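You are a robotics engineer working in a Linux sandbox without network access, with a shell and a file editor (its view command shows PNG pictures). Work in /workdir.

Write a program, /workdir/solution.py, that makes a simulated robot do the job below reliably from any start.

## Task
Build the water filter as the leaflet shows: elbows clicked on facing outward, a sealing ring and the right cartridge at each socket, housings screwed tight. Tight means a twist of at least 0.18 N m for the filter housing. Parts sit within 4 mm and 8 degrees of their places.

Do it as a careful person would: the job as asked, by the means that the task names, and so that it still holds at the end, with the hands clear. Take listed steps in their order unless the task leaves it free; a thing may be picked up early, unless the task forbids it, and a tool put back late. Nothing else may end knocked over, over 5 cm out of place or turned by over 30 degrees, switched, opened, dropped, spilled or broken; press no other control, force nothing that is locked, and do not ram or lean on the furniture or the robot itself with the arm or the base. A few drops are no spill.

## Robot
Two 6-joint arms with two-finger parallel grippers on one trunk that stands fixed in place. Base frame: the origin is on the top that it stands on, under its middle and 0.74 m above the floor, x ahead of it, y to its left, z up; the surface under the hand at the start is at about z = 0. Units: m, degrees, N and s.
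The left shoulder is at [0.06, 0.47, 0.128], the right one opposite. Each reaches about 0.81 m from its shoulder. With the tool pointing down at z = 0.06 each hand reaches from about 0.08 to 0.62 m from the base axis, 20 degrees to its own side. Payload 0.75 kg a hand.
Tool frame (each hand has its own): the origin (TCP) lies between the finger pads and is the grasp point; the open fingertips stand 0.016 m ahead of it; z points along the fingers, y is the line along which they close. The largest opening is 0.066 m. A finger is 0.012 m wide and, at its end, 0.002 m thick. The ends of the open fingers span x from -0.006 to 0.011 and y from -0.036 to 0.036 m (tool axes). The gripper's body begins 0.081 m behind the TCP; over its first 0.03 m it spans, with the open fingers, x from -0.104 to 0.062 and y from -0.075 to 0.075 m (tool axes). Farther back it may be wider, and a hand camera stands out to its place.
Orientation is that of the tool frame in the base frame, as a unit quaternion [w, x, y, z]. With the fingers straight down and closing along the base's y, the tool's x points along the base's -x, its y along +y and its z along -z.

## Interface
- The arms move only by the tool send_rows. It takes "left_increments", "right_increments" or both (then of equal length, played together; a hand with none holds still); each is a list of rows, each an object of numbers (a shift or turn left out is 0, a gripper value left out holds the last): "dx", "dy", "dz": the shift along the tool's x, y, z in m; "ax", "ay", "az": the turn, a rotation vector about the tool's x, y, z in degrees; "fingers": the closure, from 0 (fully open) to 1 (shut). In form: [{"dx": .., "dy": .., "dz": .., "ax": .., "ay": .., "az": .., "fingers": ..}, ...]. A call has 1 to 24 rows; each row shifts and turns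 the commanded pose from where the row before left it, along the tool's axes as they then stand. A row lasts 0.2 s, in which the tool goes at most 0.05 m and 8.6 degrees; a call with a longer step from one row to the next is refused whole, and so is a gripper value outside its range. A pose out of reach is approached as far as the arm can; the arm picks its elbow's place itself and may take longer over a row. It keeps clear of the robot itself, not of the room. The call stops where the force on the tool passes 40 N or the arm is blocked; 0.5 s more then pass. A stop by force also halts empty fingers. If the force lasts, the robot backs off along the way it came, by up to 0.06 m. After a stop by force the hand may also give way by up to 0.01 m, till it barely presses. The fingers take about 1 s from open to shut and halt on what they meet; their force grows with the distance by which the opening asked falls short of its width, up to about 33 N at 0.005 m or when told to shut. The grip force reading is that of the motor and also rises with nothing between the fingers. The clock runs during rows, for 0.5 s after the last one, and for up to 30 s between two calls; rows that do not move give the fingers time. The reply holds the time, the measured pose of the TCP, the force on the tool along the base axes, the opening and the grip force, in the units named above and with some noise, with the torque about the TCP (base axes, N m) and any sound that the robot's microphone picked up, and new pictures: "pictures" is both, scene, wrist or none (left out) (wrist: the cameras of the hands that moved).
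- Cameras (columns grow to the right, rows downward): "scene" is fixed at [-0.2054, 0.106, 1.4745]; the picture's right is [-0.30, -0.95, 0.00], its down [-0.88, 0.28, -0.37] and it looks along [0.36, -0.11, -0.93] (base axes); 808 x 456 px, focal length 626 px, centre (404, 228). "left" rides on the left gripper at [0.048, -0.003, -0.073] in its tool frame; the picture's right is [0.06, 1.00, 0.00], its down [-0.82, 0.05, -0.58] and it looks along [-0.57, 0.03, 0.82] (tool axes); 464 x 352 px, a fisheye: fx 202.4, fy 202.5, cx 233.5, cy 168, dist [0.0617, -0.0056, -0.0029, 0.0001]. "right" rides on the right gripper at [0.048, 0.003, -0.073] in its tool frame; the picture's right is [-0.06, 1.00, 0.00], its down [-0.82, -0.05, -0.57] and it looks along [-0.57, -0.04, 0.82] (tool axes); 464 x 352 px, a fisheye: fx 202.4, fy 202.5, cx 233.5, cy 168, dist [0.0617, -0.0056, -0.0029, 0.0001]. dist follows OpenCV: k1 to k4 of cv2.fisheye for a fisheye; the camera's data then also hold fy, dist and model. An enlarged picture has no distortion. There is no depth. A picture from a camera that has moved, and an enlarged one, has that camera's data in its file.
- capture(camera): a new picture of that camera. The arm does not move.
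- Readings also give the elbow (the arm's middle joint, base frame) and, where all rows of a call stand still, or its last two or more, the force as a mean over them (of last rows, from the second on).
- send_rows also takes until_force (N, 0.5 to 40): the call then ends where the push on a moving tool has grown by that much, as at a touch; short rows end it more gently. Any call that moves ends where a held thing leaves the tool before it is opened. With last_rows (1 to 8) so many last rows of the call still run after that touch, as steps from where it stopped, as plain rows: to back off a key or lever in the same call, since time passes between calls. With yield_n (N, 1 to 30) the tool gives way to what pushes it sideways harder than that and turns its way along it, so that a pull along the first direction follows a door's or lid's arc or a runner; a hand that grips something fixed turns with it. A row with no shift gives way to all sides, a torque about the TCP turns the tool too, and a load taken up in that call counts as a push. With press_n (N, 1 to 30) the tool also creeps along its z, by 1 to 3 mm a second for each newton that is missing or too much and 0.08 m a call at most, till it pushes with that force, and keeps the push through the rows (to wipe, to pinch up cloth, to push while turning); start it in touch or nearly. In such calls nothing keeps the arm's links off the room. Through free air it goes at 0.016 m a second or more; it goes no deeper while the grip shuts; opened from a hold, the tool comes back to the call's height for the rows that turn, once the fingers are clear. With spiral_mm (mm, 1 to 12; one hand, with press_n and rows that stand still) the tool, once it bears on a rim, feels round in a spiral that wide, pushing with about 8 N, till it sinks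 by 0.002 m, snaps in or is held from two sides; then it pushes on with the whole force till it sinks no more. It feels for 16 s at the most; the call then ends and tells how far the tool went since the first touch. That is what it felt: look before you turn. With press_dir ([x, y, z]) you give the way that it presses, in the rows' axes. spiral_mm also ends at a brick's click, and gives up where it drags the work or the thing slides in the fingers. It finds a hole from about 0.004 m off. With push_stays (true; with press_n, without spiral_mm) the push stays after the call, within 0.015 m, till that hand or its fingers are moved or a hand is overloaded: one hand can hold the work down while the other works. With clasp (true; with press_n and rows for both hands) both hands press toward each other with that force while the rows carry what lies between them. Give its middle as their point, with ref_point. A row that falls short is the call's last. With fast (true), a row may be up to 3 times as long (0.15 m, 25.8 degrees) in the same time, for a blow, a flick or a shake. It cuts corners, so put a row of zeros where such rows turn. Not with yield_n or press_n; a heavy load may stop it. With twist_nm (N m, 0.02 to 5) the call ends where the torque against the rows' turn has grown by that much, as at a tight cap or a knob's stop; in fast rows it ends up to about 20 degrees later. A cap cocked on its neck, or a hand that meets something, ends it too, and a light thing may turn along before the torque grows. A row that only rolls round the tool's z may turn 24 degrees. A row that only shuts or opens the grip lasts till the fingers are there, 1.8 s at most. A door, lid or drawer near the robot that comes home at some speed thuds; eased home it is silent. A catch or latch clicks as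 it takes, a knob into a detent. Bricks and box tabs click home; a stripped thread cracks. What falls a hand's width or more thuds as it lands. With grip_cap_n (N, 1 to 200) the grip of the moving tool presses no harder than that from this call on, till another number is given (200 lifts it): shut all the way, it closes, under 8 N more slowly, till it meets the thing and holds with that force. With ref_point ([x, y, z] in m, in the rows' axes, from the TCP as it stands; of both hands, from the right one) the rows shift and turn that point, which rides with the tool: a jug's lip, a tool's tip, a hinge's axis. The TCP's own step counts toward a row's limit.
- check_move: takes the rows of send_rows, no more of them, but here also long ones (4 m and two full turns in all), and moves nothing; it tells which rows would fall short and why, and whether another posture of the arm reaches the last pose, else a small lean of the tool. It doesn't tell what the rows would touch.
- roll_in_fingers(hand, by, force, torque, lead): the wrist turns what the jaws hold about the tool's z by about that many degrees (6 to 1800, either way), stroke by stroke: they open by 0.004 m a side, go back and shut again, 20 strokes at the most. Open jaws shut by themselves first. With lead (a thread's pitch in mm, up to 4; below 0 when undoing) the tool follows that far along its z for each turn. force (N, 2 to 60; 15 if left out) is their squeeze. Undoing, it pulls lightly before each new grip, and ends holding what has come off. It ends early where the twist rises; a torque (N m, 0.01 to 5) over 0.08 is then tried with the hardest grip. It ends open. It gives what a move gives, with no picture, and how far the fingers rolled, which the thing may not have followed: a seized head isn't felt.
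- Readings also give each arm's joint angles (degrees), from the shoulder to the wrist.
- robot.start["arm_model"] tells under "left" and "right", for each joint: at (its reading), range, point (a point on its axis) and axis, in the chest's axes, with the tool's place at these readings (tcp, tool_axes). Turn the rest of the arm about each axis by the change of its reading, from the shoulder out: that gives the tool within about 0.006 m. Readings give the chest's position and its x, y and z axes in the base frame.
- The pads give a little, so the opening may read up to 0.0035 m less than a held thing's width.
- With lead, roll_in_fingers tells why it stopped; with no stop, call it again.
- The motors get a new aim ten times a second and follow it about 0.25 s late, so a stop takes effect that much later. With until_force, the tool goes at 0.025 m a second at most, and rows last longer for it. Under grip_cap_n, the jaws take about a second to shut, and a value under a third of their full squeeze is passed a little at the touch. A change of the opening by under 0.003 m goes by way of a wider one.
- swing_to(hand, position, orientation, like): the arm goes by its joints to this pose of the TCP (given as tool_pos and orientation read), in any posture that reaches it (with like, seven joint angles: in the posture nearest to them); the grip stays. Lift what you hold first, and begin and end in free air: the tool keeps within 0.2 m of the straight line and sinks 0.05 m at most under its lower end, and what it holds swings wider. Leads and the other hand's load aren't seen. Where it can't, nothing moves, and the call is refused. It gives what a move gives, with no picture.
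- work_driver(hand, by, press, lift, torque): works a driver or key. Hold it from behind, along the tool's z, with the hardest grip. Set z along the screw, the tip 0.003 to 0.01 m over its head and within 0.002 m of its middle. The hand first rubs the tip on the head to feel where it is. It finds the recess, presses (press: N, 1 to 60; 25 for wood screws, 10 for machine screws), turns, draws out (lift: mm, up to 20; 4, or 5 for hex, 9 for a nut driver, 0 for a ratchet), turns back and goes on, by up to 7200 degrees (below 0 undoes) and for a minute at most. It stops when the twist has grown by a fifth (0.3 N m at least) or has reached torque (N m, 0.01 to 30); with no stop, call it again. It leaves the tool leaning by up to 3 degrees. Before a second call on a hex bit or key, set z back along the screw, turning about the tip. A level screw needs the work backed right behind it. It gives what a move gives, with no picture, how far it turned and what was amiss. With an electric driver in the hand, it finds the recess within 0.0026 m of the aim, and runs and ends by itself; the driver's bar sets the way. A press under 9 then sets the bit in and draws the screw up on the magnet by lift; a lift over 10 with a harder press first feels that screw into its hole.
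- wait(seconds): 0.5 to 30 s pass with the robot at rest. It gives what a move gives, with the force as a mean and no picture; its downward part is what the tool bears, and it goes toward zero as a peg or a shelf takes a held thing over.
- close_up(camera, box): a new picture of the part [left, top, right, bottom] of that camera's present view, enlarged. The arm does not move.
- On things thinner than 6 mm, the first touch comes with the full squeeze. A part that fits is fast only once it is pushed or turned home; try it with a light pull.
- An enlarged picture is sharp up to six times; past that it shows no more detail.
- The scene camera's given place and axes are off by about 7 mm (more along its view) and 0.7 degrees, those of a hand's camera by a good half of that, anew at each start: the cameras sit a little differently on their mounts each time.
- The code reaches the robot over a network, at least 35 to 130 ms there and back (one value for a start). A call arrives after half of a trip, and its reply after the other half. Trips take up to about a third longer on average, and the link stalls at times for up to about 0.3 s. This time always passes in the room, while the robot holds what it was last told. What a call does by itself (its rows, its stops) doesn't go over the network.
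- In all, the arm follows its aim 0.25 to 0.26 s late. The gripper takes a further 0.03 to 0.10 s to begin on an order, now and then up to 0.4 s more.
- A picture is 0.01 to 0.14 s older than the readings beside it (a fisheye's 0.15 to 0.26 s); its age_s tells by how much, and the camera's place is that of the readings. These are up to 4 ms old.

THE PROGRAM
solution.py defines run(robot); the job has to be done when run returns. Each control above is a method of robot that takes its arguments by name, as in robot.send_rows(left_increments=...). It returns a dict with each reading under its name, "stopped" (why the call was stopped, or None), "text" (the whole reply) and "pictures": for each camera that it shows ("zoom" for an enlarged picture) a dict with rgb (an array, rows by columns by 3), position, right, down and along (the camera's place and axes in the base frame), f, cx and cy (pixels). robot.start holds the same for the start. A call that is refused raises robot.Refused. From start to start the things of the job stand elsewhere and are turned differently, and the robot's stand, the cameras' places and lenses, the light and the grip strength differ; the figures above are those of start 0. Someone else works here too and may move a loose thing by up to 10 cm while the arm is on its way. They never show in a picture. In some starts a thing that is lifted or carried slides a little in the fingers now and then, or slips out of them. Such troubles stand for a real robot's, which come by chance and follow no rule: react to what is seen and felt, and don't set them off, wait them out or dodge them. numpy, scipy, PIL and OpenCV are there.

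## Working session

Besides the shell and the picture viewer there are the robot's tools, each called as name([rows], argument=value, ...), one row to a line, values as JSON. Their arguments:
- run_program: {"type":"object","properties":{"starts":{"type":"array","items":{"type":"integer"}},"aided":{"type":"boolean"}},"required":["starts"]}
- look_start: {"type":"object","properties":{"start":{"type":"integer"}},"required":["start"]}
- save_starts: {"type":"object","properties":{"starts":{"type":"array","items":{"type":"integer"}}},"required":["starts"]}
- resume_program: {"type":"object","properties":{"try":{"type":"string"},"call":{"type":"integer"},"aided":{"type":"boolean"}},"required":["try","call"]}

Start 0 reads:
t: 0.0
left_tool_pos: [0.3121, 0.1656, 0.2794]
left_orientation: [-0.005, 0.002, 1.0, 0.006]
left_contact_force: [-0.3, 0.6, 0.7]
left_moment: [-0.02, 0.01, 0.01]
left_grip_width: 0.0662
left_grasp_force: 0.1
left_joint angles: [50.4, 9.0, 0.0, 68.7, 0.0, 103.3, 50.1]
left_elbow: [0.1279, 0.3901, 0.415]
right_tool_pos: [0.3388, -0.0971, 0.2287]
right_orientation: [-0.007, -0.004, 1.0, -0.005]
right_contact_force: [1.2, 0.4, -0.1]
right_moment: [-0.03, 0.01, -0.02]
right_grip_width: 0.0659
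right_grasp_force: 0.1
right_joint angles: [53.1, 23.2, 0.0, 57.5, 0.3, 100.3, 52.7]
right_elbow: [0.1658, -0.3323, 0.3827]
chest position: [0.0, 0.0001, 0.1279]
chest axes: [[1.0, 0.0, 0.0], [0.0, 1.0, 0.0], [0.0, 0.0, 1.0]]
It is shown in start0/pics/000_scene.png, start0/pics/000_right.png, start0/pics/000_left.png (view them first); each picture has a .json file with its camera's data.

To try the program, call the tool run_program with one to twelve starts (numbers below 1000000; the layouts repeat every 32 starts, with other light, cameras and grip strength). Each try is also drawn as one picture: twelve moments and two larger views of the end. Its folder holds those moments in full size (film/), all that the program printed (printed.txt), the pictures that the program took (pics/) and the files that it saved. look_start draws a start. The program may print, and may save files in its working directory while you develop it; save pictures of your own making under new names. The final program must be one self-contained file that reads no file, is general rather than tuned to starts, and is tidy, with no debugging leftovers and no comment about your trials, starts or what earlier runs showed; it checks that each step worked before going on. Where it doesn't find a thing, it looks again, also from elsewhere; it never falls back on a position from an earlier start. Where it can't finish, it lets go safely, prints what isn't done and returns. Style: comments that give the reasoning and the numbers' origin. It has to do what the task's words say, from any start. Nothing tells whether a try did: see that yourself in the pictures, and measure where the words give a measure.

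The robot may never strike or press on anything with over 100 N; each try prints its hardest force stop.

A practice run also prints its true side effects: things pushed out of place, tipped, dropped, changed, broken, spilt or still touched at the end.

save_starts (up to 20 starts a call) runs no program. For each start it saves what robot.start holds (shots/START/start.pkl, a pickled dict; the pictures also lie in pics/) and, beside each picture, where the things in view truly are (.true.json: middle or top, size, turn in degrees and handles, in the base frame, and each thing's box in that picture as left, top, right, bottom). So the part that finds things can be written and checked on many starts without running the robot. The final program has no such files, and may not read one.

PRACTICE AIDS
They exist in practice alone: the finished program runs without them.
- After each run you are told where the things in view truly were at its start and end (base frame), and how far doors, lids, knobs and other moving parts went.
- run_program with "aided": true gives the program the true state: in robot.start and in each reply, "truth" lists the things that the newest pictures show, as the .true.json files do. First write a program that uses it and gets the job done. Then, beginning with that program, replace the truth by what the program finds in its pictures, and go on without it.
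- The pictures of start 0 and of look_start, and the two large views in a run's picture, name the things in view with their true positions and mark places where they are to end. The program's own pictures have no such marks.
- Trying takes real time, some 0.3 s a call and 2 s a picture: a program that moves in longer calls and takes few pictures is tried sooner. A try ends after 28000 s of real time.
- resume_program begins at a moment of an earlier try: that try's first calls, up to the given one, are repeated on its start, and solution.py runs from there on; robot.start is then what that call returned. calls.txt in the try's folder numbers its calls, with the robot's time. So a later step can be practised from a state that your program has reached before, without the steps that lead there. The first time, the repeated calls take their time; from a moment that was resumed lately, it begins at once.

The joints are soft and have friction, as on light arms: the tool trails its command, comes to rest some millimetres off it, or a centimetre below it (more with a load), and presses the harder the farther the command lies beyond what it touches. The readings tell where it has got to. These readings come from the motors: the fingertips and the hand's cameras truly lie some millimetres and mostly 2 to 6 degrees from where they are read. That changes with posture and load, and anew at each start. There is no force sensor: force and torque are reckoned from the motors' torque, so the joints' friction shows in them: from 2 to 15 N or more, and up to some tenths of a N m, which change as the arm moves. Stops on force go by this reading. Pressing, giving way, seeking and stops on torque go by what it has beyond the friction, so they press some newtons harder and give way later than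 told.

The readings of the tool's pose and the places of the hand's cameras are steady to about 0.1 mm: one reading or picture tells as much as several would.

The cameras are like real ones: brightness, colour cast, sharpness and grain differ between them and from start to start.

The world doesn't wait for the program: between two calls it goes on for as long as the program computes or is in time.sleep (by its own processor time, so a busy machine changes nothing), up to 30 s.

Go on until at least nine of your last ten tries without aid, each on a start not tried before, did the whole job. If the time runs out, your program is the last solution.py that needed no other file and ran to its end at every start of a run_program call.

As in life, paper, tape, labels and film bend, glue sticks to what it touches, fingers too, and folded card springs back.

```bash
cd /workdir; ls -laR . | head -50; cat start0/pics/*.json; nproc; free -g; python3 -c "import cv2, numpy, scipy; print(cv2.__version__, numpy.__version__, scipy.__version__)"
```

```text
.:
total 16
drwxr-xr-x  4 agent agent 4096 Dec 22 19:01 .
drwxr-xr-x 22 root  root  4096 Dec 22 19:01 ..
drwxr-xr-x  2 agent agent 4096 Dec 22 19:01 pics
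drwxr-xr-x  3 agent agent 4096 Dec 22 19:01 start0

./pics:
total 8
drwxr-xr-x 2 agent agent 4096 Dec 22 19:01 .
drwxr-xr-x 4 agent agent 4096 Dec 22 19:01 ..

./start0:
total 12
drwxr-xr-x 3 agent agent 4096 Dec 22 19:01 .
drwxr-xr-x 4 agent agent 4096 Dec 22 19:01 ..
drwxr-xr-x 2 agent agent 4096 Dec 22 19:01 pics

./start0/pics:
total 1008
drwxr-xr-x 2 agent agent   4096 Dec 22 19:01 .
drwxr-xr-x 3 agent agent   4096 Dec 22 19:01 ..
-rw-r--r-- 1 agent agent    275 Jan  1  1970 000_left.json
-rw-r--r-- 1 agent agent 243193 Jan  1  1970 000_left.png
-rw-r--r-- 1 agent agent    278 Jan  1  1970 000_right.json
-rw-r--r-- 1 agent agent 240365 Jan  1  1970 000_right.png
-rw-r--r-- 1 agent agent    199 Jan  1  1970 000_scene.json
-rw-r--r-- 1 agent agent 521377 Jan  1  1970 000_scene.png
{"position": [0.2643, 0.1619, 0.3517], "right": [-0.0552, 0.9984, 0.0127], "down": [0.8218, 0.0382, 0.5685], "along": [0.5671, 0.0419, -0.8226], "f": 202.4, "cx": 233.5, "cy": 168.0, "fy": 202.5, "dist": [0.0617, -0.0056, -0.0029, 0.0001], "model": "fisheye", "age_s": 0.219}{"position": [0.2915, -0.0936, 0.3022], "right": [0.0538, 0.9985, -0.0118], "down": [0.8243, -0.0377, 0.5649], "along": [0.5636, -0.0401, -0.8251], "f": 202.4, "cx": 233.5, "cy": 168.0, "fy": 202.5, "dist": [0.0617, -0.0056, -0.0029, 0.0001], "model": "fisheye", "age_s": 0.238}{"position": [-0.2054, 0.106, 1.4745], "right": [-0.3022, -0.9532, 0.0], "down": [-0.8839, 0.2803, -0.3744], "along": [0.3569, -0.1132, -0.9273], "f": 626.4, "cx": 404.0, "cy": 228.0, "age_s": 0.031}2
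               total        used        free      shared  buff/cache   available
Mem:               3           0           3           0           0           3
Swap:              0           0           0
4.12.0 2.3.5 1.16.1
```

View /workdir/start0/pics/000_scene.png

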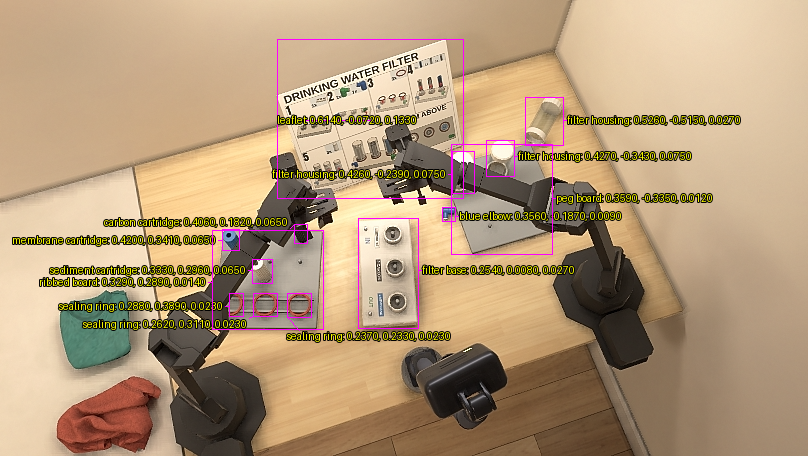

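View /workdir/start0/pics/000_right.png

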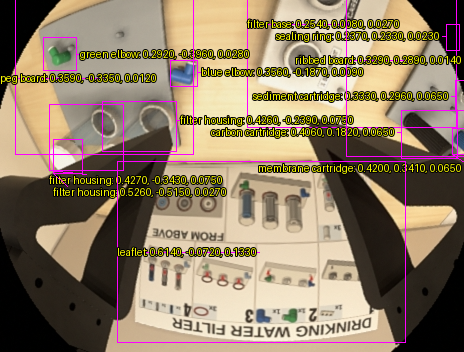

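View /workdir/start0/pics/000_left.png

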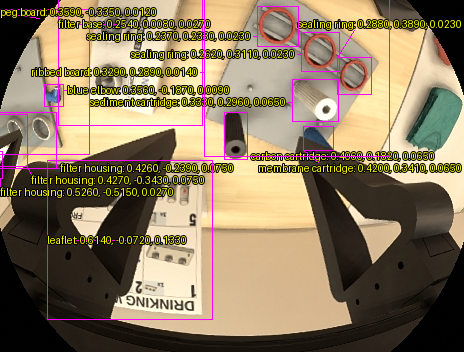

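save_starts(starts=[0,1,2,3,4,5,6,7,8,9,10,11,12,13,14,15])

```text
shots/0: start.pkl, pics/000_scene.true.json, pics/000_right.true.json, pics/000_left.true.json
shots/1: start.pkl, pics/000_scene.true.json, pics/000_right.true.json, pics/000_left.true.json
shots/2: start.pkl, pics/000_scene.true.json, pics/000_right.true.json, pics/000_left.true.json
shots/3: start.pkl, pics/000_scene.true.json, pics/000_right.true.json, pics/000_left.true.json
shots/4: start.pkl, pics/000_scene.true.json, pics/000_right.true.json, pics/000_left.true.json
shots/5: start.pkl, pics/000_scene.true.json, pics/000_right.true.json, pics/000_left.true.json
shots/6: start.pkl, pics/000_scene.true.json, pics/000_right.true.json, pics/000_left.true.json
shots/7: start.pkl, pics/000_scene.true.json, pics/000_right.true.json, pics/000_left.true.json
shots/8: start.pkl, pics/000_scene.true.json, pics/000_right.true.json, pics/000_left.true.json
shots/9: start.pkl, pics/000_scene.true.json, pics/000_right.true.json, pics/000_left.true.json
shots/10: start.pkl, pics/000_scene.true.json, pics/000_right.true.json, pics/000_left.true.json
shots/11: start.pkl, pics/000_scene.true.json, pics/000_right.true.json, pics/000_left.true.json
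shots/12: start.pkl, pics/000_scene.true.json, pics/000_right.true.json, pics/000_left.true.json
shots/13: start.pkl, pics/000_scene.true.json, pics/000_right.true.json, pics/000_left.true.json
shots/14: start.pkl, pics/000_scene.true.json, pics/000_right.true.json, pics/000_left.true.json
shots/15: start.pkl, pics/000_scene.true.json, pics/000_right.true.json, pics/000_left.true.json
```

look_start(start=1)

```text
t: 0.0
left_tool_pos: [0.3113, 0.1667, 0.2303]
left_orientation: [-0.004, 0.002, 1.0, 0.005]
left_contact_force: [-0.2, 0.0, -0.8]
left_moment: [0.03, 0.02, 0.01]
left_grip_width: 0.066
left_grasp_force: 0.1
left_joint angles: [50.4, 7.2, 0.0, 80.5, 0.0, 93.0, 50.1]
left_elbow: [0.1225, 0.396, 0.4191]
right_tool_pos: [0.3255, -0.134, 0.2294]
right_orientation: [-0.005, -0.003, 1.0, -0.005]
right_contact_force: [-0.8, -0.3, 0.5]
right_moment: [0.01, -0.01, -0.01]
right_grip_width: 0.066
right_grasp_force: 0.1
right_joint angles: [51.6, 14.4, 0.0, 70.8, 0.2, 95.7, 51.3]
right_elbow: [0.1443, -0.3647, 0.4032]
chest position: [0.0001, 0.0002, 0.128]
chest axes: [[1.0, 0.0, 0.0], [0.0, 1.0, 0.0], [0.0, 0.0, 1.0]]
pictures: runs/002_start1/pics/000_scene.png, runs/002_start1/pics/000_right.png, runs/002_start1/pics/000_left.png
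```

save_starts(starts=[16,17,18,19,20,21,22,23,24,25,26,27,28,29,30,31])

```text
shots/16: start.pkl, pics/000_scene.true.json, pics/000_right.true.json, pics/000_left.true.json
shots/17: start.pkl, pics/000_scene.true.json, pics/000_right.true.json, pics/000_left.true.json
shots/18: start.pkl, pics/000_scene.true.json, pics/000_right.true.json, pics/000_left.true.json
shots/19: start.pkl, pics/000_scene.true.json, pics/000_right.true.json, pics/000_left.true.json
shots/20: start.pkl, pics/000_scene.true.json, pics/000_right.true.json, pics/000_left.true.json
shots/21: start.pkl, pics/000_scene.true.json, pics/000_right.true.json, pics/000_left.true.json
shots/22: start.pkl, pics/000_scene.true.json, pics/000_right.true.json, pics/000_left.true.json
shots/23: start.pkl, pics/000_scene.true.json, pics/000_right.true.json, pics/000_left.true.json
shots/24: start.pkl, pics/000_scene.true.json, pics/000_right.true.json, pics/000_left.true.json
shots/25: start.pkl, pics/000_scene.true.json, pics/000_right.true.json, pics/000_left.true.json
shots/26: start.pkl, pics/000_scene.true.json, pics/000_right.true.json, pics/000_left.true.json
shots/27: start.pkl, pics/000_scene.true.json, pics/000_right.true.json, pics/000_left.true.json
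shots/28: start.pkl, pics/000_scene.true.json, pics/000_right.true.json, pics/000_left.true.json
shots/29: start.pkl, pics/000_scene.true.json, pics/000_right.true.json, pics/000_left.true.json
shots/30: start.pkl, pics/000_scene.true.json, pics/000_right.true.json, pics/000_left.true.json
shots/31: start.pkl, pics/000_scene.true.json, pics/000_right.true.json, pics/000_left.true.json
```

```bash
cd /workdir; ls shots/0 shots/0/pics; cat shots/0/pics/000_scene.true.json; echo; python3 -c "
import pickle
d=pickle.load(open('shots/0/start.pkl','rb'))
for k,v in d.items():
    if k=='pictures':
        for c,p in v.items(): print(c,{a:(b if a!='rgb' else b.shape) for a,b in p.items()})
    else: print(k,':',v)
"
```

```text
shots/0:
pics
start.pkl

shots/0/pics:
000_left.json
000_left.png
000_left.true.json
000_right.json
000_right.png
000_right.true.json
000_scene.json
000_scene.png
000_scene.true.json
{"time_s": 0.0, "things": [{"name": "filter base", "centre": [0.254, 0.008, 0.027], "size": [0.27, 0.13, 0.054], "yaw": 166.0, "tilt": 0, "foot_top_z": [0.0, 0.054], "box": [358, 218, 418, 328]}, {"name": "sealing ring", "centre": [0.288, 0.389, 0.023], "size": [0.057, 0.057, 0.005], "yaw": 72.0, "tilt": 0, "foot_top_z": [0.02, 0.025], "box": [229, 293, 243, 316]}, {"name": "sediment cartridge", "centre": [0.333, 0.296, 0.065], "size": [0.032, 0.03, 0.105], "yaw": 31.0, "tilt": 0, "foot_top_z": [0.012, 0.117], "box": [252, 259, 272, 283]}, {"name": "sealing ring", "centre": [0.262, 0.311, 0.023], "size": [0.057, 0.057, 0.005], "yaw": 72.0, "tilt": 0, "foot_top_z": [0.02, 0.025], "box": [253, 293, 277, 316]}, {"name": "carbon cartridge", "centre": [0.406, 0.182, 0.065], "size": [0.032, 0.03, 0.105], "yaw": -72.0, "tilt": 0, "foot_top_z": [0.012, 0.117], "box": [294, 224, 307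, 243]}, {"name": "sealing ring", "centre": [0.237, 0.233, 0.023], "size": [0.057, 0.057, 0.005], "yaw": 72.0, "tilt": 0, "foot_top_z": [0.02, 0.025], "box": [287, 293, 311, 317]}, {"name": "membrane cartridge", "centre": [0.42, 0.341, 0.065], "size": [0.032, 0.03, 0.105], "yaw": 49.0, "tilt": 0, "foot_top_z": [0.012, 0.117], "box": [222, 229, 239, 250]}, {"name": "filter housing", "centre": [0.426, -0.239, 0.075], "size": [0.056, 0.056, 0.125], "yaw": -5.0, "tilt": 0, "foot_top_z": [0.012, 0.137], "box": [452, 151, 474, 193]}, {"name": "filter housing", "centre": [0.427, -0.343, 0.075], "size": [0.056, 0.056, 0.125], "yaw": 123.0, "tilt": 0, "foot_top_z": [0.012, 0.137], "box": [486, 140, 514, 176]}, {"name": "filter housing", "centre": [0.526, -0.515, 0.027], "size": [0.056, 0.056, 0.125], "yaw": -137.0, "tilt": 90, "foot_top_z": [-0.007, 0.061], "box": [525, 97, 563, 145]}, {"name": "blue elbow", "centre": [0.356, -0.187, 0.009], "size": [0.034, 0.019, 0.031], "yaw": -19.0, "tilt": 93, "foot_top_z": [-0.003, 0.021], "box": [442, 207, 455, 221]}, {"name": "green elbow", "centre": [0.292, -0.396, 0.028], "size": [0.034, 0.019, 0.031], "yaw": -156.0, "tilt": 0, "foot_top_z": [0.012, 0.043]}, {"name": "leaflet", "centre": [0.614, -0.072, 0.133], "size": [0.42, 0.193, 0.265], "yaw": -86.0, "tilt": 0, "foot_top_z": [0.0, 0.265], "box": [277, 39, 463, 198]}, {"name": "ribbed board", "centre": [0.329, 0.289, 0.014], "size": [0.25, 0.25, 0.028], "yaw": -108.0, "tilt": 0, "foot_top_z": [0.0, 0.028], "box": [212, 230, 323, 329]}, {"name": "peg board", "centre": [0.359, -0.335, 0.012], "size": [0.25, 0.25, 0.024], "yaw": -91.0, "tilt": 0, "foot_top_z": [0.0, 0.024], "box": [451, 144, 552, 254]}]}
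stopped : None
text : t: 0.0
left_tool_pos: [0.3121, 0.1656, 0.2794]
left_orientation: [-0.005, 0.002, 1.0, 0.006]
left_contact_force: [-0.3, 0.6, 0.7]
left_moment: [-0.02, 0.01, 0.01]
left_grip_width: 0.0662
left_grasp_force: 0.1
left_joint angles: [50.4, 9.0, 0.0, 68.7, 0.0, 103.3, 50.1]
left_elbow: [0.1279, 0.3901, 0.415]
right_tool_pos: [0.3388, -0.0971, 0.2287]
right_orientation: [-0.007, -0.004, 1.0, -0.005]
right_contact_force: [1.2, 0.4, -0.1]
right_moment: [-0.03, 0.01, -0.02]
right_grip_width: 0.0659
right_grasp_force: 0.1
right_joint angles: [53.1, 23.2, 0.0, 57.5, 0.3, 100.3, 52.7]
right_elbow: [0.1658, -0.3323, 0.3827]
chest position: [0.0, 0.0001, 0.1279]
chest axes: [[1.0, 0.0, 0.0], [0.0, 1.0, 0.0], [0.0, 0.0, 1.0]]
t : 0.0
left_tool_pos : [0.3121, 0.1656, 0.2794]
left_orientation : [-0.005, 0.002, 1.0, 0.006]
left_contact_force : [-0.3, 0.6, 0.7]
left_moment : [-0.02, 0.01, 0.01]
left_grip_width : 0.0662
left_grasp_force : 0.1
left_joint angles : [50.4, 9.0, 0.0, 68.7, 0.0, 103.3, 50.1]
left_elbow : [0.1279, 0.3901, 0.415]
right_tool_pos : [0.3388, -0.0971, 0.2287]
right_orientation : [-0.007, -0.004, 1.0, -0.005]
right_contact_force : [1.2, 0.4, -0.1]
right_moment : [-0.03, 0.01, -0.02]
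right_grip_width : 0.0659
right_grasp_force : 0.1
right_joint angles : [53.1, 23.2, 0.0, 57.5, 0.3, 100.3, 52.7]
right_elbow : [0.1658, -0.3323, 0.3827]
chest position : [0.0, 0.0001, 0.1279]
chest axes : [[1.0, 0.0, 0.0], [0.0, 1.0, 0.0], [0.0, 0.0, 1.0]]
scene {'position': array([-0.2054,  0.106 ,  1.4745]), 'right': array([-0.3022, -0.9532,  0.    ]), 'down': array([-0.8839,  0.2803, -0.3744]), 'along': array([ 0.3569, -0.1132, -0.9273]), 'f': 626.4, 'cx': 404.0, 'cy': 228.0, 'age_s': 0.031, 'rgb': (456, 808, 3)}
right {'position': array([ 0.2915, -0.0936,  0.3022]), 'right': array([ 0.0538,  0.9985, -0.0118]), 'down': array([ 0.8243, -0.0377,  0.5649]), 'along': array([ 0.5636, -0.0401, -0.8251]), 'f': 202.4, 'cx': 233.5, 'cy': 168.0, 'fy': 202.5, 'dist': array([ 0.0617, -0.0056, -0.0029,  0.0001]), 'model': 'fisheye', 'age_s': 0.238, 'rgb': (352, 464, 3)}
left {'position': array([0.2643, 0.1619, 0.3517]), 'right': array([-0.0552,  0.9984,  0.0127]), 'down': array([0.8218, 0.0382, 0.5685]), 'along': array([ 0.5671,  0.0419, -0.8226]), 'f': 202.4, 'cx': 233.5, 'cy': 168.0, 'fy': 202.5, 'dist': array([ 0.0617, -0.0056, -0.0029,  0.0001]), 'model': 'fisheye', 'age_s': 0.219, 'rgb': (352, 464, 3)}
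arm_model : {'left': {'at': [50.37, 8.95, 0.0, 68.71, 0.02, 103.3, 50.09], 'range': [[-175.0, 175.0], [-104.0, 70.0], [0.0, 0.0], [2.0, 178.0], [-175.0, 175.0], [-105.0, 126.0], [-175.0, 175.0]], 'point': [[0.06, 0.47, -0.048], [0.06, 0.47, 0.0], [0.06, 0.47, 0.0], [0.1273, 0.3887, 0.2871], [0.2519, 0.2383, 0.3298], [0.3143, 0.163, 0.3512], [0.3131, 0.1644, 0.2465]], 'axis': [[0.0, 0.0, -1.0], [0.7701, 0.6379, 0.0], [0.0, 0.0, 0.0], [0.7701, 0.6379, 0.0], [-0.6232, 0.7523, -0.2136], [0.7702, 0.6378, -0.0003], [0.0109, -0.0127, 0.9999]], 'slides': [False, False, False, False, False, False, False], 'tcp': [0.3121, 0.1656, 0.1515], 'tool_axes': [[-0.9999, 0.004, 0.0102], [0.0041, 0.9999, 0.0126], [-0.0101, 0.0127, -0.9999]]}, 'right': {'at': [53.09, 23.22, 0.0, 57.54, 0.32, 100.26, 52.73], 'range': [[-175.0, 175.0], [-104.0, 70.0], [0.0, 0.0], [2.0, 178.0], [-175.0, 175.0], [-105.0, 126.0], [-175.0, 175.0]], 'point': [[0.06, -0.47, -0.048], [0.06, -0.47, 0.0], [0.06, -0.47, 0.0], [0.1639, -0.3317, 0.2522], [0.2825, -0.1738, 0.2844], [0.3417, -0.0949, 0.3004], [0.3402, -0.096, 0.1957]], 'axis': [[0.0, 0.0, 1.0], [-0.7996, 0.6005, 0.0], [0.0, 0.0, 0.0], [-0.7996, 0.6005, 0.0], [0.5928, 0.7892, 0.1606], [-0.8001, 0.5998, 0.0055], [-0.0151, -0.011, -0.9998]], 'slides': [False, False, False, False, False, False, False], 'tcp': [0.3388, -0.0971, 0.1007], 'tool_axes': [[-0.9999, -0.0064, 0.0144], [-0.0066, 0.9999, -0.0109], [-0.0143, -0.011, -0.9998]]}}
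```

View /workdir/runs/002_start1/pics/000_scene.png

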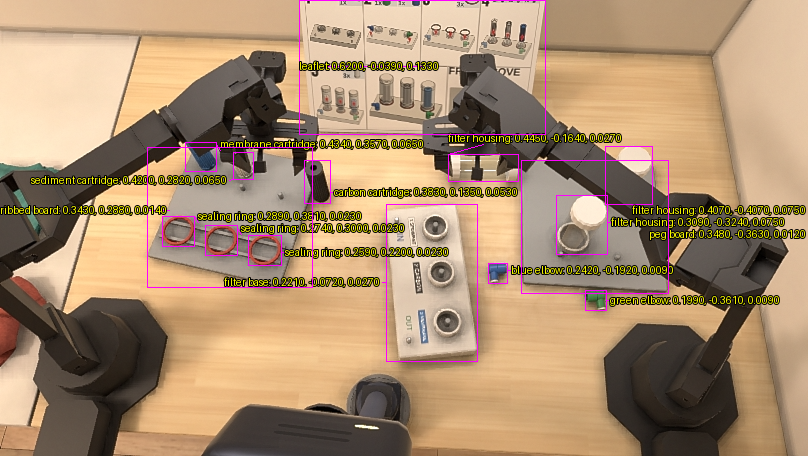

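```bash
cd /workdir; mkdir -p tmp; cat > tmp/sheet.py <<'E'
import cv2, numpy as np, sys
for g in range(0,32,8):
    ims=[cv2.imread(f'shots/{i}/pics/000_scene.png') for i in range(g,g+8)]
    for i,im in enumerate(ims): cv2.putText(im,str(g+i),(10,30),0,1,(0,0,255),2)
    cv2.imwrite(f'tmp/sheet{g}.png',np.vstack([np.hstack(ims[j:j+2]) for j in range(0,8,2)]))
E
python3 tmp/sheet.py
cat > tmp/truth.py <<'E'
import json,pickle,numpy as np
for i in range(32):
    T={}
    for c in ('scene','left','right'):
        for t in json.load(open(f'shots/{i}/pics/000_{c}.true.json'))['things']:
            T[(t['name'],tuple(t['centre']))]=t
    d=pickle.load(open(f'shots/{i}/start.pkl','rb'))
    s=d['pictures']['scene']
    print(i,'cam',s['position'],s['f'],'sh',d['arm_model']['left']['point'][1],d['arm_model']['right']['point'][1],d['chest position'])
    print('   ','; '.join(f"{t['name'].replace('filter ','').replace(' cartridge','').replace('sealing ','')} {t['centre'][0]:.3f},{t['centre'][1]:.3f},{t['centre'][2]:.3f} y{t['yaw']:.0f}"+(f" t{t['tilt']}" if t['tilt'] else '') for t in sorted(T.values(),key=lambda t:t['name'])))
E
python3 tmp/truth.py
```

```text
0 cam [-0.2054  0.106   1.4745] 626.4 sh [0.06, 0.47, 0.0] [0.06, -0.47, 0.0] [0.0, 0.0001, 0.1279]
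    blue elbow 0.356,-0.187,0.009 y-19 t93; carbon 0.406,0.182,0.065 y-72; base 0.254,0.008,0.027 y166; housing 0.426,-0.239,0.075 y-5; housing 0.427,-0.343,0.075 y123; housing 0.526,-0.515,0.027 y-137 t90; green elbow 0.292,-0.396,0.028 y-156; leaflet 0.614,-0.072,0.133 y-86; membrane 0.420,0.341,0.065 y49; peg board 0.359,-0.335,0.012 y-91; ribbed board 0.329,0.289,0.014 y-108; ring 0.288,0.389,0.023 y72; ring 0.262,0.311,0.023 y72; ring 0.237,0.233,0.023 y72; sediment 0.333,0.296,0.065 y31
1 cam [-0.1208 -0.0524  1.0289] 605.0 sh [0.06, 0.47, 0.0] [0.06, -0.47, 0.0] [0.0001, 0.0002, 0.128]
    blue elbow 0.242,-0.192,0.009 y6 t93; carbon 0.383,0.135,0.053 y43; base 0.221,-0.072,0.027 y-172; housing 0.445,-0.164,0.027 y2 t90; housing 0.309,-0.324,0.075 y-14; housing 0.407,-0.407,0.075 y106; green elbow 0.199,-0.361,0.009 y-171 t93; leaflet 0.620,-0.039,0.133 y-89; membrane 0.434,0.357,0.065 y6; peg board 0.348,-0.363,0.012 y-91; ribbed board 0.343,0.288,0.014 y-100; ring 0.289,0.381,0.023 y80; ring 0.274,0.300,0.023 y80; ring 0.259,0.220,0.023 y80; sediment 0.420,0.282,0.065 y-113
2 cam [-0.011  -0.1153  1.0583] 596.4 sh [0.06, 0.47, 0.0] [0.06, -0.47, 0.0] [-0.0, -0.0, 0.1279]
    blue elbow 0.203,-0.216,0.016 y-156; carbon 0.374,0.112,0.041 y-36 t75; base 0.320,-0.042,0.027 y-90; housing 0.388,-0.237,0.075 y94; housing 0.320,-0.270,0.075 y92; housing 0.371,-0.446,0.075 y-7; green elbow 0.236,-0.384,0.028 y38; leaflet 0.629,-0.111,0.133 y-90; membrane 0.371,0.362,0.065 y98; peg board 0.354,-0.326,0.012 y-86; ribbed board 0.342,0.270,0.014 y-102; ring 0.291,0.365,0.023 y78; ring 0.273,0.285,0.023 y78; ring 0.256,0.205,0.023 y78; sediment 0.333,0.249,0.065 y-145
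3 cam [ 0.065  -0.0059  1.116 ] 540.5 sh [0.06, 0.47, 0.0] [0.06, -0.47, 0.0] [-0.0001, -0.0002, 0.1279]
    blue elbow 0.199,-0.285,0.016 y-17; carbon 0.319,0.092,0.053 y163; base 0.231,-0.063,0.027 y4; housing 0.428,-0.320,0.075 y79; housing 0.307,-0.342,0.075 y-164; housing 0.449,-0.430,0.075 y98; green elbow 0.245,-0.351,0.028 y97; leaflet 0.620,-0.011,0.133 y-87; membrane 0.341,0.397,0.065 y-117; peg board 0.356,-0.337,0.012 y-90; ribbed board 0.330,0.291,0.014 y-101; ring 0.277,0.385,0.023 y79; ring 0.262,0.304,0.023 y79; ring 0.246,0.224,0.023 y79; sediment 0.370,0.283,0.065 y79
4 cam [ 0.0514 -0.1206  1.0558] 602.7 sh [0.06, 0.47, 0.0] [0.06, -0.47, 0.0] [0.0, 0.0001, 0.1279]
    blue elbow 0.199,-0.259,0.009 y-67 t93; carbon 0.369,0.145,0.065 y-147; base 0.307,-0.048,0.027 y-18; housing 0.500,-0.127,0.027 y178 t90; housing 0.370,-0.318,0.075 y120; housing 0.440,-0.456,0.075 y18; green elbow 0.178,-0.344,0.016 y-147 t180; leaflet 0.618,-0.033,0.133 y-91; membrane 0.369,0.311,0.065 y-112; peg board 0.359,-0.334,0.012 y-90; ribbed board 0.368,0.218,0.014 y-93; ring 0.302,0.304,0.023 y87; ring 0.298,0.222,0.023 y87; ring 0.294,0.140,0.023 y87; sediment 0.440,0.215,0.065 y-155
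5 cam [ 0.0116 -0.1609  1.0887] 533.9 sh [0.06, 0.47, 0.0] [0.06, -0.47, 0.0] [-0.0, -0.0001, 0.1281]
    blue elbow 0.295,-0.208,0.028 y133; carbon 0.414,0.160,0.065 y-155; base 0.348,-0.031,0.027 y43; housing 0.412,-0.256,0.075 y-150; housing 0.315,-0.379,0.075 y-162; housing 0.313,-0.492,0.063 y-149; green elbow 0.180,-0.273,0.009 y108 t93; leaflet 0.634,0.035,0.133 y-90; membrane 0.423,0.347,0.065 y-140; peg board 0.335,-0.333,0.012 y-98; ribbed board 0.320,0.274,0.014 y-100; ring 0.266,0.367,0.023 y80; ring 0.251,0.286,0.023 y80; ring 0.236,0.206,0.023 y80; sediment 0.390,0.248,0.065 y-82
6 cam [ 0.0629 -0.0942  1.0572] 626.4 sh [0.06, 0.47, 0.0] [0.06, -0.47, 0.0] [-0.0001, 0.0001, 0.128]
    blue elbow 0.302,-0.262,0.028 y147; carbon 0.418,0.081,0.053 y-20; base 0.297,-0.042,0.027 y-9; housing 0.411,-0.214,0.075 y86; housing 0.428,-0.301,0.075 y-162; housing 0.339,-0.397,0.075 y-97; green elbow 0.200,-0.386,0.016 y-129; leaflet 0.615,-0.054,0.133 y-91; membrane 0.408,0.339,0.065 y-107; peg board 0.365,-0.298,0.012 y-94; ribbed board 0.308,0.267,0.014 y-97; ring 0.248,0.356,0.023 y83; ring 0.239,0.275,0.023 y83; ring 0.230,0.193,0.023 y83; sediment 0.421,0.252,0.065 y137
7 cam [-0.2539 -0.1616  1.335 ] 626.4 sh [0.06, 0.47, 0.0] [0.06, -0.47, 0.0] [0.0002, -0.0002, 0.1279]
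    blue elbow 0.190,-0.276,0.016 y-53; carbon 0.364,0.061,0.015 y-178 t90; base 0.193,-0.048,0.027 y68; housing 0.369,-0.214,0.075 y11; housing 0.430,-0.320,0.075 y1; housing 0.368,-0.422,0.075 y125; green elbow 0.207,-0.377,0.016 y133; leaflet 0.625,-0.050,0.133 y-90; membrane 0.349,0.349,0.065 y-93; peg board 0.356,-0.337,0.012 y-90; ribbed board 0.352,0.261,0.014 y-86; ring 0.277,0.338,0.023 y94; ring 0.282,0.256,0.023 y94; ring 0.288,0.175,0.023 y94; sediment 0.368,0.246,0.065 y-131
8 cam [-0.0978  0.1696  1.4582] 626.4 sh [0.06, 0.47, 0.0] [0.06, -0.47, 0.0] [-0.0, -0.0001, 0.1281]
    blue elbow 0.243,-0.266,0.028 y126; carbon 0.386,0.148,0.065 y93; base 0.320,-0.009,0.027 y-19; housing 0.406,-0.223,0.075 y120; housing 0.473,-0.332,0.075 y8; housing 0.513,-0.481,0.027 y-146 t90; green elbow 0.275,-0.315,0.028 y104; leaflet 0.616,0.000,0.133 y-93; membrane 0.419,0.338,0.065 y176; peg board 0.349,-0.312,0.012 y-84; ribbed board 0.337,0.256,0.014 y-87; ring 0.262,0.334,0.023 y93; ring 0.267,0.252,0.023 y93; ring 0.271,0.170,0.023 y93; sediment 0.342,0.241,0.065 y144
9 cam [-0.4211  1.0921  1.3715] 626.4 sh [0.06, 0.47, 0.0] [0.06, -0.47, 0.0] [-0.0001, 0.0001, 0.128]
    blue elbow 0.296,-0.293,0.028 y16; carbon 0.445,0.173,0.065 y-83; base 0.284,-0.046,0.027 y51; housing 0.449,-0.248,0.075 y-18; housing 0.445,-0.338,0.075 y54; housing 0.342,-0.438,0.075 y86; green elbow 0.307,-0.363,0.028 y-125; leaflet 0.616,-0.017,0.133 y-94; membrane 0.454,0.465,0.015 y171 t90; peg board 0.356,-0.337,0.012 y-90; ribbed board 0.345,0.266,0.014 y-93; ring 0.280,0.352,0.023 y87; ring 0.275,0.270,0.023 y87; ring 0.270,0.188,0.023 y87; sediment 0.459,0.263,0.065 y-65
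10 cam [-0.1075 -0.27    1.4084] 626.4 sh [0.06, 0.47, 0.0] [0.06, -0.47, 0.0] [0.0, 0.0, 0.128]
    blue elbow 0.187,-0.207,0.009 y-77 t93; carbon 0.456,0.125,0.065 y-101; base 0.248,-0.072,0.027 y3; housing 0.408,-0.214,0.075 y-2; housing 0.383,-0.315,0.075 y86; housing 0.418,-0.405,0.075 y-33; green elbow 0.289,-0.305,0.028 y141; leaflet 0.615,-0.049,0.133 y-93; membrane 0.431,0.428,0.015 y-13 t90; peg board 0.343,-0.313,0.012 y-94; ribbed board 0.343,0.228,0.014 y-95; ring 0.280,0.315,0.023 y85; ring 0.273,0.234,0.023 y85; ring 0.266,0.152,0.023 y85; sediment 0.426,0.225,0.065 y-18
11 cam [-0.2038 -0.0945  1.4286] 626.4 sh [0.06, 0.47, 0.0] [0.06, -0.47, 0.0] [-0.0001, 0.0, 0.1279]
    blue elbow 0.309,-0.205,0.016 y103; carbon 0.389,0.125,0.065 y-86; base 0.320,-0.042,0.027 y29; housing 0.378,-0.270,0.075 y-103; housing 0.531,-0.369,0.028 y-92 t90; housing 0.371,-0.545,0.027 y-1 t90; green elbow 0.286,-0.400,0.028 y0; leaflet 0.606,-0.070,0.133 y-93; membrane 0.359,0.382,0.053 y-127; peg board 0.343,-0.337,0.012 y-92; ribbed board 0.356,0.237,0.014 y-89; ring 0.285,0.319,0.023 y91; ring 0.286,0.237,0.023 y91; ring 0.287,0.155,0.023 y91; sediment 0.548,0.245,0.015 y94 t90
12 cam [-0.1476 -0.0948  1.1046] 626.4 sh [0.06, 0.47, 0.0] [0.06, -0.47, 0.0] [0.0, -0.0, 0.128]
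    blue elbow 0.188,-0.224,0.016 y-74; carbon 0.368,0.155,0.065 y120; base 0.243,-0.003,0.027 y-167; housing 0.313,-0.300,0.075 y-132; housing 0.396,-0.337,0.075 y90; housing 0.338,-0.552,0.027 y2 t90; green elbow 0.205,-0.345,0.016 y114; leaflet 0.611,-0.068,0.133 y-90; membrane 0.364,0.337,0.065 y-11; peg board 0.356,-0.337,0.012 y-90; ribbed board 0.330,0.287,0.014 y-112; ring 0.295,0.389,0.023 y68; ring 0.265,0.313,0.023 y68; ring 0.234,0.237,0.023 y68; sediment 0.400,0.252,0.065 y132
13 cam [-0.2183 -0.0685  1.4613] 626.4 sh [0.06, 0.47, 0.0] [0.06, -0.47, 0.0] [-0.0, -0.0002, 0.128]
    blue elbow 0.337,-0.230,0.028 y-74; carbon 0.396,0.123,0.065 y-116; base 0.239,-0.055,0.027 y163; housing 0.443,-0.223,0.075 y7; housing 0.361,-0.307,0.075 y86; housing 0.369,-0.540,0.028 y177 t90; green elbow 0.266,-0.356,0.028 y-172; leaflet 0.614,-0.091,0.133 y-86; membrane 0.388,0.415,0.053 y-170; peg board 0.356,-0.340,0.012 y-88; ribbed board 0.334,0.209,0.014 y-101; ring 0.280,0.303,0.023 y79; ring 0.265,0.222,0.023 y79; ring 0.249,0.142,0.023 y79; sediment 0.428,0.197,0.065 y108
14 cam [-0.0246 -0.1579  1.0795] 537.5 sh [0.06, 0.47, 0.0] [0.06, -0.47, 0.0] [-0.0003, 0.0001, 0.1279]
    blue elbow 0.315,-0.318,0.028 y-104; carbon 0.432,0.066,0.015 y10 t90; base 0.170,-0.040,0.027 y74; housing 0.546,-0.338,0.027 y95 t90; housing 0.397,-0.370,0.075 y94; housing 0.370,-0.458,0.075 y12; green elbow 0.256,-0.380,0.028 y15; leaflet 0.605,0.047,0.133 y-85; membrane 0.356,0.371,0.065 y48; peg board 0.357,-0.373,0.012 y-86; ribbed board 0.341,0.259,0.014 y-86; ring 0.266,0.336,0.023 y94; ring 0.271,0.255,0.023 y94; ring 0.277,0.173,0.023 y94; sediment 0.340,0.261,0.065 y47
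15 cam [ 0.0841 -0.0921  1.132 ] 543.6 sh [0.06, 0.47, 0.0] [0.06, -0.47, 0.0] [-0.0, 0.0001, 0.128]
    blue elbow 0.284,-0.255,0.028 y35; carbon 0.389,0.129,0.065 y83; base 0.326,-0.065,0.027 y21; housing 0.377,-0.252,0.075 y96; housing 0.450,-0.341,0.075 y-146; housing 0.379,-0.506,0.063 y-31; green elbow 0.223,-0.325,0.028 y167; leaflet 0.629,-0.077,0.133 y-90; membrane 0.408,0.415,0.053 y69; peg board 0.346,-0.342,0.012 y-84; ribbed board 0.358,0.208,0.014 y-97; ring 0.298,0.298,0.023 y83; ring 0.288,0.216,0.023 y83; ring 0.278,0.135,0.023 y83; sediment 0.397,0.203,0.065 y83
16 cam [-0.0854 -0.0314  1.1334] 626.4 sh [0.06, 0.47, 0.0] [0.06, -0.47, 0.0] [0.0, 0.0002, 0.128]
    blue elbow 0.246,-0.302,0.028 y-166; carbon 0.410,0.137,0.053 y-22; base 0.349,-0.066,0.027 y-161; housing 0.349,-0.239,0.075 y-100; housing 0.473,-0.343,0.075 y6; housing 0.375,-0.548,0.028 y16 t90; green elbow 0.256,-0.431,0.028 y-171; leaflet 0.629,-0.051,0.133 y-89; membrane 0.534,0.395,0.015 y-85 t90; peg board 0.356,-0.337,0.012 y-90; ribbed board 0.346,0.277,0.014 y-89; ring 0.274,0.357,0.023 y91; ring 0.276,0.275,0.023 y91; ring 0.278,0.193,0.023 y91; sediment 0.386,0.278,0.065 y91
17 cam [-0.1805  0.0113  1.3838] 626.4 sh [0.06, 0.47, 0.0] [0.06, -0.47, 0.0] [0.0, -0.0, 0.1278]
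    blue elbow 0.329,-0.240,0.028 y69; carbon 0.425,0.117,0.065 y4; base 0.276,-0.077,0.027 y-179; housing 0.451,-0.263,0.075 y-73; housing 0.530,-0.415,0.028 y-102 t90; housing 0.366,-0.504,0.063 y107; green elbow 0.330,-0.326,0.028 y-19; leaflet 0.627,-0.018,0.133 y-91; membrane 0.425,0.316,0.065 y-100; peg board 0.350,-0.339,0.012 y-99; ribbed board 0.316,0.231,0.014 y-89; ring 0.245,0.312,0.023 y91; ring 0.246,0.230,0.023 y91; ring 0.247,0.148,0.023 y91; sediment 0.307,0.252,0.065 y-99
18 cam [0.0622 0.0384 1.1412] 521.9 sh [0.06, 0.47, 0.0] [0.06, -0.47, 0.0] [0.0, -0.0002, 0.128]
    blue elbow 0.284,-0.240,0.028 y36; carbon 0.478,0.100,0.053 y155; base 0.229,-0.101,0.027 y-11; housing 0.471,-0.242,0.075 y179; housing 0.360,-0.338,0.075 y1; housing 0.415,-0.498,0.063 y-87; green elbow 0.246,-0.352,0.028 y62; leaflet 0.626,-0.044,0.133 y-89; membrane 0.338,0.362,0.065 y169; peg board 0.353,-0.336,0.012 y-90; ribbed board 0.319,0.297,0.014 y-111; ring 0.283,0.399,0.023 y69; ring 0.254,0.322,0.023 y69; ring 0.224,0.246,0.023 y69; sediment 0.388,0.262,0.065 y49
19 cam [-0.0742 -0.0031  1.4581] 626.4 sh [0.06, 0.47, 0.0] [0.06, -0.47, 0.0] [0.0, 0.0, 0.1281]
    blue elbow 0.293,-0.217,0.028 y97; carbon 0.432,0.107,0.015 y-117 t90; base 0.244,-0.057,0.027 y169; housing 0.528,-0.320,0.028 y-95 t90; housing 0.404,-0.391,0.075 y65; housing 0.386,-0.508,0.063 y-137; green elbow 0.227,-0.372,0.028 y24; leaflet 0.610,0.057,0.133 y-89; membrane 0.463,0.342,0.065 y107; peg board 0.336,-0.318,0.012 y-93; ribbed board 0.311,0.297,0.014 y-117; ring 0.286,0.402,0.023 y63; ring 0.249,0.329,0.023 y63; ring 0.211,0.256,0.023 y63; sediment 0.383,0.266,0.065 y-179
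20 cam [-0.1317 -0.36    1.4308] 626.4 sh [0.06, 0.47, 0.0] [0.06, -0.47, 0.0] [0.0002, 0.0002, 0.1278]
    blue elbow 0.255,-0.189,0.009 y-125 t93; carbon 0.459,0.164,0.065 y162; base 0.304,-0.005,0.027 y-25; housing 0.401,-0.242,0.075 y24; housing 0.527,-0.301,0.027 y-88 t90; housing 0.374,-0.540,0.028 y-3 t90; green elbow 0.241,-0.333,0.028 y109; leaflet 0.611,-0.010,0.133 y-91; membrane 0.362,0.412,0.053 y-113; peg board 0.337,-0.341,0.012 y-90; ribbed board 0.356,0.253,0.014 y-90; ring 0.286,0.335,0.023 y90; ring 0.286,0.253,0.023 y90; ring 0.286,0.171,0.023 y90; sediment 0.428,0.250,0.065 y109
21 cam [ 0.0723 -0.0822  1.1448] 600.2 sh [0.06, 0.47, 0.0] [0.06, -0.47, 0.0] [0.0001, -0.0001, 0.128]
    blue elbow 0.313,-0.313,0.028 y-41; carbon 0.425,0.179,0.065 y113; base 0.286,0.008,0.027 y6; housing 0.476,-0.299,0.075 y-88; housing 0.354,-0.379,0.075 y94; housing 0.445,-0.504,0.063 y-98; green elbow 0.271,-0.398,0.028 y133; leaflet 0.622,-0.043,0.133 y-89; membrane 0.358,0.384,0.065 y161; peg board 0.366,-0.348,0.012 y-87; ribbed board 0.314,0.264,0.014 y-92; ring 0.248,0.348,0.023 y88; ring 0.244,0.266,0.023 y88; ring 0.241,0.184,0.023 y88; sediment 0.354,0.262,0.065 y88
22 cam [-0.7091  1.7737  0.9009] 626.4 sh [0.06, 0.47, 0.0] [0.06, -0.47, 0.0] [-0.0001, 0.0001, 0.1278]
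    blue elbow 0.203,-0.202,0.016 y-135; carbon 0.390,0.138,0.065 y-18; base 0.310,-0.074,0.027 y-12; housing 0.342,-0.225,0.075 y167; housing 0.372,-0.329,0.075 y-120; housing 0.364,-0.452,0.075 y128; green elbow 0.242,-0.370,0.028 y128; leaflet 0.630,-0.065,0.133 y-89; membrane 0.339,0.404,0.053 y51; peg board 0.366,-0.329,0.012 y-92; ribbed board 0.330,0.220,0.014 y-95; ring 0.267,0.307,0.023 y85; ring 0.260,0.226,0.023 y85; ring 0.253,0.144,0.023 y85; sediment 0.370,0.216,0.065 y85
23 cam [ 0.0698 -0.0175  1.0652] 513.4 sh [0.06, 0.47, 0.0] [0.06, -0.47, 0.0] [-0.0001, 0.0001, 0.1281]
    blue elbow 0.262,-0.188,0.016 y12; carbon 0.432,0.142,0.065 y48; base 0.276,-0.011,0.027 y-9; housing 0.434,-0.165,0.063 y105; housing 0.345,-0.369,0.075 y113; housing 0.318,-0.463,0.075 y96; green elbow 0.230,-0.339,0.028 y97; leaflet 0.613,-0.078,0.133 y-92; membrane 0.343,0.307,0.065 y99; peg board 0.329,-0.357,0.012 y-92; ribbed board 0.342,0.227,0.014 y-94; ring 0.278,0.313,0.023 y86; ring 0.273,0.232,0.023 y86; ring 0.267,0.150,0.023 y86; sediment 0.428,0.230,0.065 y63
24 cam [-0.1081  0.1142  1.4199] 626.4 sh [0.06, 0.47, 0.0] [0.06, -0.47, 0.0] [-0.0, -0.0001, 0.1281]
    blue elbow 0.193,-0.217,0.016 y-106; carbon 0.367,0.195,0.065 y63; base 0.242,0.009,0.027 y162; housing 0.319,-0.161,0.063 y89; housing 0.342,-0.325,0.075 y-5; housing 0.385,-0.445,0.075 y-126; green elbow 0.259,-0.337,0.028 y57; leaflet 0.620,-0.041,0.133 y-89; membrane 0.387,0.416,0.053 y114; peg board 0.364,-0.352,0.012 y-94; ribbed board 0.356,0.253,0.014 y-90; ring 0.286,0.335,0.023 y90; ring 0.286,0.253,0.023 y90; ring 0.286,0.171,0.023 y90; sediment 0.396,0.253,0.065 y90
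25 cam [0.0827 0.0941 1.1152] 395.0 sh [0.06, 0.47, 0.0] [0.06, -0.47, 0.0] [-0.0001, 0.0001, 0.1279]
    blue elbow 0.327,-0.222,0.028 y-36; carbon 0.446,0.083,0.053 y-5; base 0.241,-0.046,0.027 y33; housing 0.396,-0.250,0.075 y90; housing 0.470,-0.405,0.075 y14; housing 0.417,-0.513,0.063 y-145; green elbow 0.260,-0.358,0.028 y-15; leaflet 0.630,0.028,0.133 y-91; membrane 0.395,0.342,0.065 y90; peg board 0.356,-0.337,0.012 y-90; ribbed board 0.355,0.267,0.014 y-90; ring 0.285,0.349,0.023 y90; ring 0.285,0.267,0.023 y90; ring 0.285,0.185,0.023 y90; sediment 0.395,0.267,0.065 y90
26 cam [-0.0766 -0.1324  1.0766] 594.8 sh [0.06, 0.47, 0.0] [0.06, -0.47, 0.0] [-0.0, -0.0, 0.1279]
    blue elbow 0.319,-0.230,0.028 y36; carbon 0.468,0.120,0.015 y65 t90; base 0.275,-0.040,0.027 y17; housing 0.392,-0.242,0.075 y90; housing 0.405,-0.408,0.075 y148; housing 0.418,-0.502,0.063 y-95; green elbow 0.242,-0.345,0.028 y94; leaflet 0.616,-0.063,0.133 y-94; membrane 0.404,0.352,0.065 y-138; peg board 0.352,-0.329,0.012 y-90; ribbed board 0.325,0.266,0.014 y-114; ring 0.294,0.369,0.023 y66; ring 0.261,0.295,0.023 y66; ring 0.228,0.220,0.023 y66; sediment 0.395,0.238,0.065 y-104
27 cam [0.0108 0.0964 1.157 ] 531.7 sh [0.06, 0.47, 0.0] [0.06, -0.47, 0.0] [0.0, -0.0, 0.128]
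    blue elbow 0.276,-0.197,0.016 y43; carbon 0.403,0.134,0.065 y70; base 0.239,-0.022,0.027 y-163; housing 0.421,-0.257,0.075 y129; housing 0.313,-0.348,0.075 y168; housing 0.307,-0.524,0.027 y179 t90; green elbow 0.238,-0.383,0.028 y83; leaflet 0.580,-0.072,0.133 y-91; membrane 0.470,0.411,0.015 y167 t90; peg board 0.312,-0.332,0.012 y-95; ribbed board 0.335,0.222,0.014 y-90; ring 0.265,0.304,0.023 y90; ring 0.265,0.222,0.023 y90; ring 0.264,0.140,0.023 y90; sediment 0.533,0.213,0.015 y-95 t90
28 cam [-0.0616 -0.0662  1.4296] 626.4 sh [0.06, 0.47, 0.0] [0.06, -0.47, 0.0] [0.0001, 0.0001, 0.1278]
    blue elbow 0.322,-0.308,0.028 y25; carbon 0.425,0.169,0.065 y-112; base 0.303,-0.045,0.027 y-143; housing 0.450,-0.262,0.075 y-103; housing 0.538,-0.352,0.028 y90 t90; housing 0.448,-0.453,0.075 y73; green elbow 0.360,-0.363,0.028 y-164; leaflet 0.623,-0.060,0.133 y-89; membrane 0.392,0.404,0.053 y-154; peg board 0.349,-0.341,0.012 y-90; ribbed board 0.332,0.263,0.014 y-95; ring 0.270,0.351,0.023 y85; ring 0.262,0.269,0.023 y85; ring 0.255,0.187,0.023 y85; sediment 0.414,0.260,0.065 y-12
29 cam [-0.1534  0.0308  1.4171] 626.4 sh [0.06, 0.47, 0.0] [0.06, -0.47, 0.0] [-0.0001, -0.0, 0.128]
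    blue elbow 0.306,-0.272,0.028 y-4; carbon 0.350,0.148,0.065 y26; base 0.375,-0.050,0.027 y-101; housing 0.379,-0.272,0.075 y90; housing 0.325,-0.382,0.075 y53; housing 0.441,-0.450,0.075 y133; green elbow 0.213,-0.408,0.028 y-115; leaflet 0.604,0.049,0.133 y-92; membrane 0.380,0.387,0.065 y34; peg board 0.339,-0.359,0.012 y-90; ribbed board 0.348,0.263,0.014 y-87; ring 0.274,0.342,0.023 y93; ring 0.278,0.260,0.023 y93; ring 0.282,0.178,0.023 y93; sediment 0.388,0.265,0.065 y93
30 cam [ 0.0136 -0.0083  1.2081] 626.4 sh [0.06, 0.47, 0.0] [0.06, -0.47, 0.0] [-0.0001, -0.0001, 0.1279]
    blue elbow 0.291,-0.210,0.028 y-85; carbon 0.355,0.143,0.065 y160; base 0.293,-0.031,0.027 y-26; housing 0.356,-0.225,0.075 y116; housing 0.406,-0.305,0.075 y-89; housing 0.422,-0.522,0.027 y-175 t90; green elbow 0.267,-0.289,0.028 y160; leaflet 0.603,-0.085,0.133 y-87; membrane 0.411,0.445,0.015 y176 t90; peg board 0.336,-0.326,0.012 y-86; ribbed board 0.310,0.247,0.014 y-94; ring 0.247,0.334,0.023 y86; ring 0.241,0.253,0.023 y86; ring 0.234,0.171,0.023 y86; sediment 0.394,0.245,0.065 y-15
31 cam [0.0898 0.0478 1.0807] 513.9 sh [0.06, 0.47, 0.0] [0.06, -0.47, 0.0] [-0.0001, -0.0002, 0.128]
    blue elbow 0.296,-0.190,0.016 y169; carbon 0.448,0.070,0.053 y-96; base 0.237,-0.038,0.027 y-156; housing 0.546,-0.330,0.027 y-93 t90; housing 0.365,-0.340,0.075 y-45; housing 0.348,-0.434,0.075 y74; green elbow 0.245,-0.353,0.028 y10; leaflet 0.613,-0.023,0.133 y-91; membrane 0.385,0.372,0.065 y-95; peg board 0.339,-0.353,0.012 y-92; ribbed board 0.332,0.277,0.014 y-74; ring 0.242,0.337,0.023 y106; ring 0.264,0.258,0.023 y106; ring 0.287,0.179,0.023 y106; sediment 0.432,0.308,0.065 y58
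```

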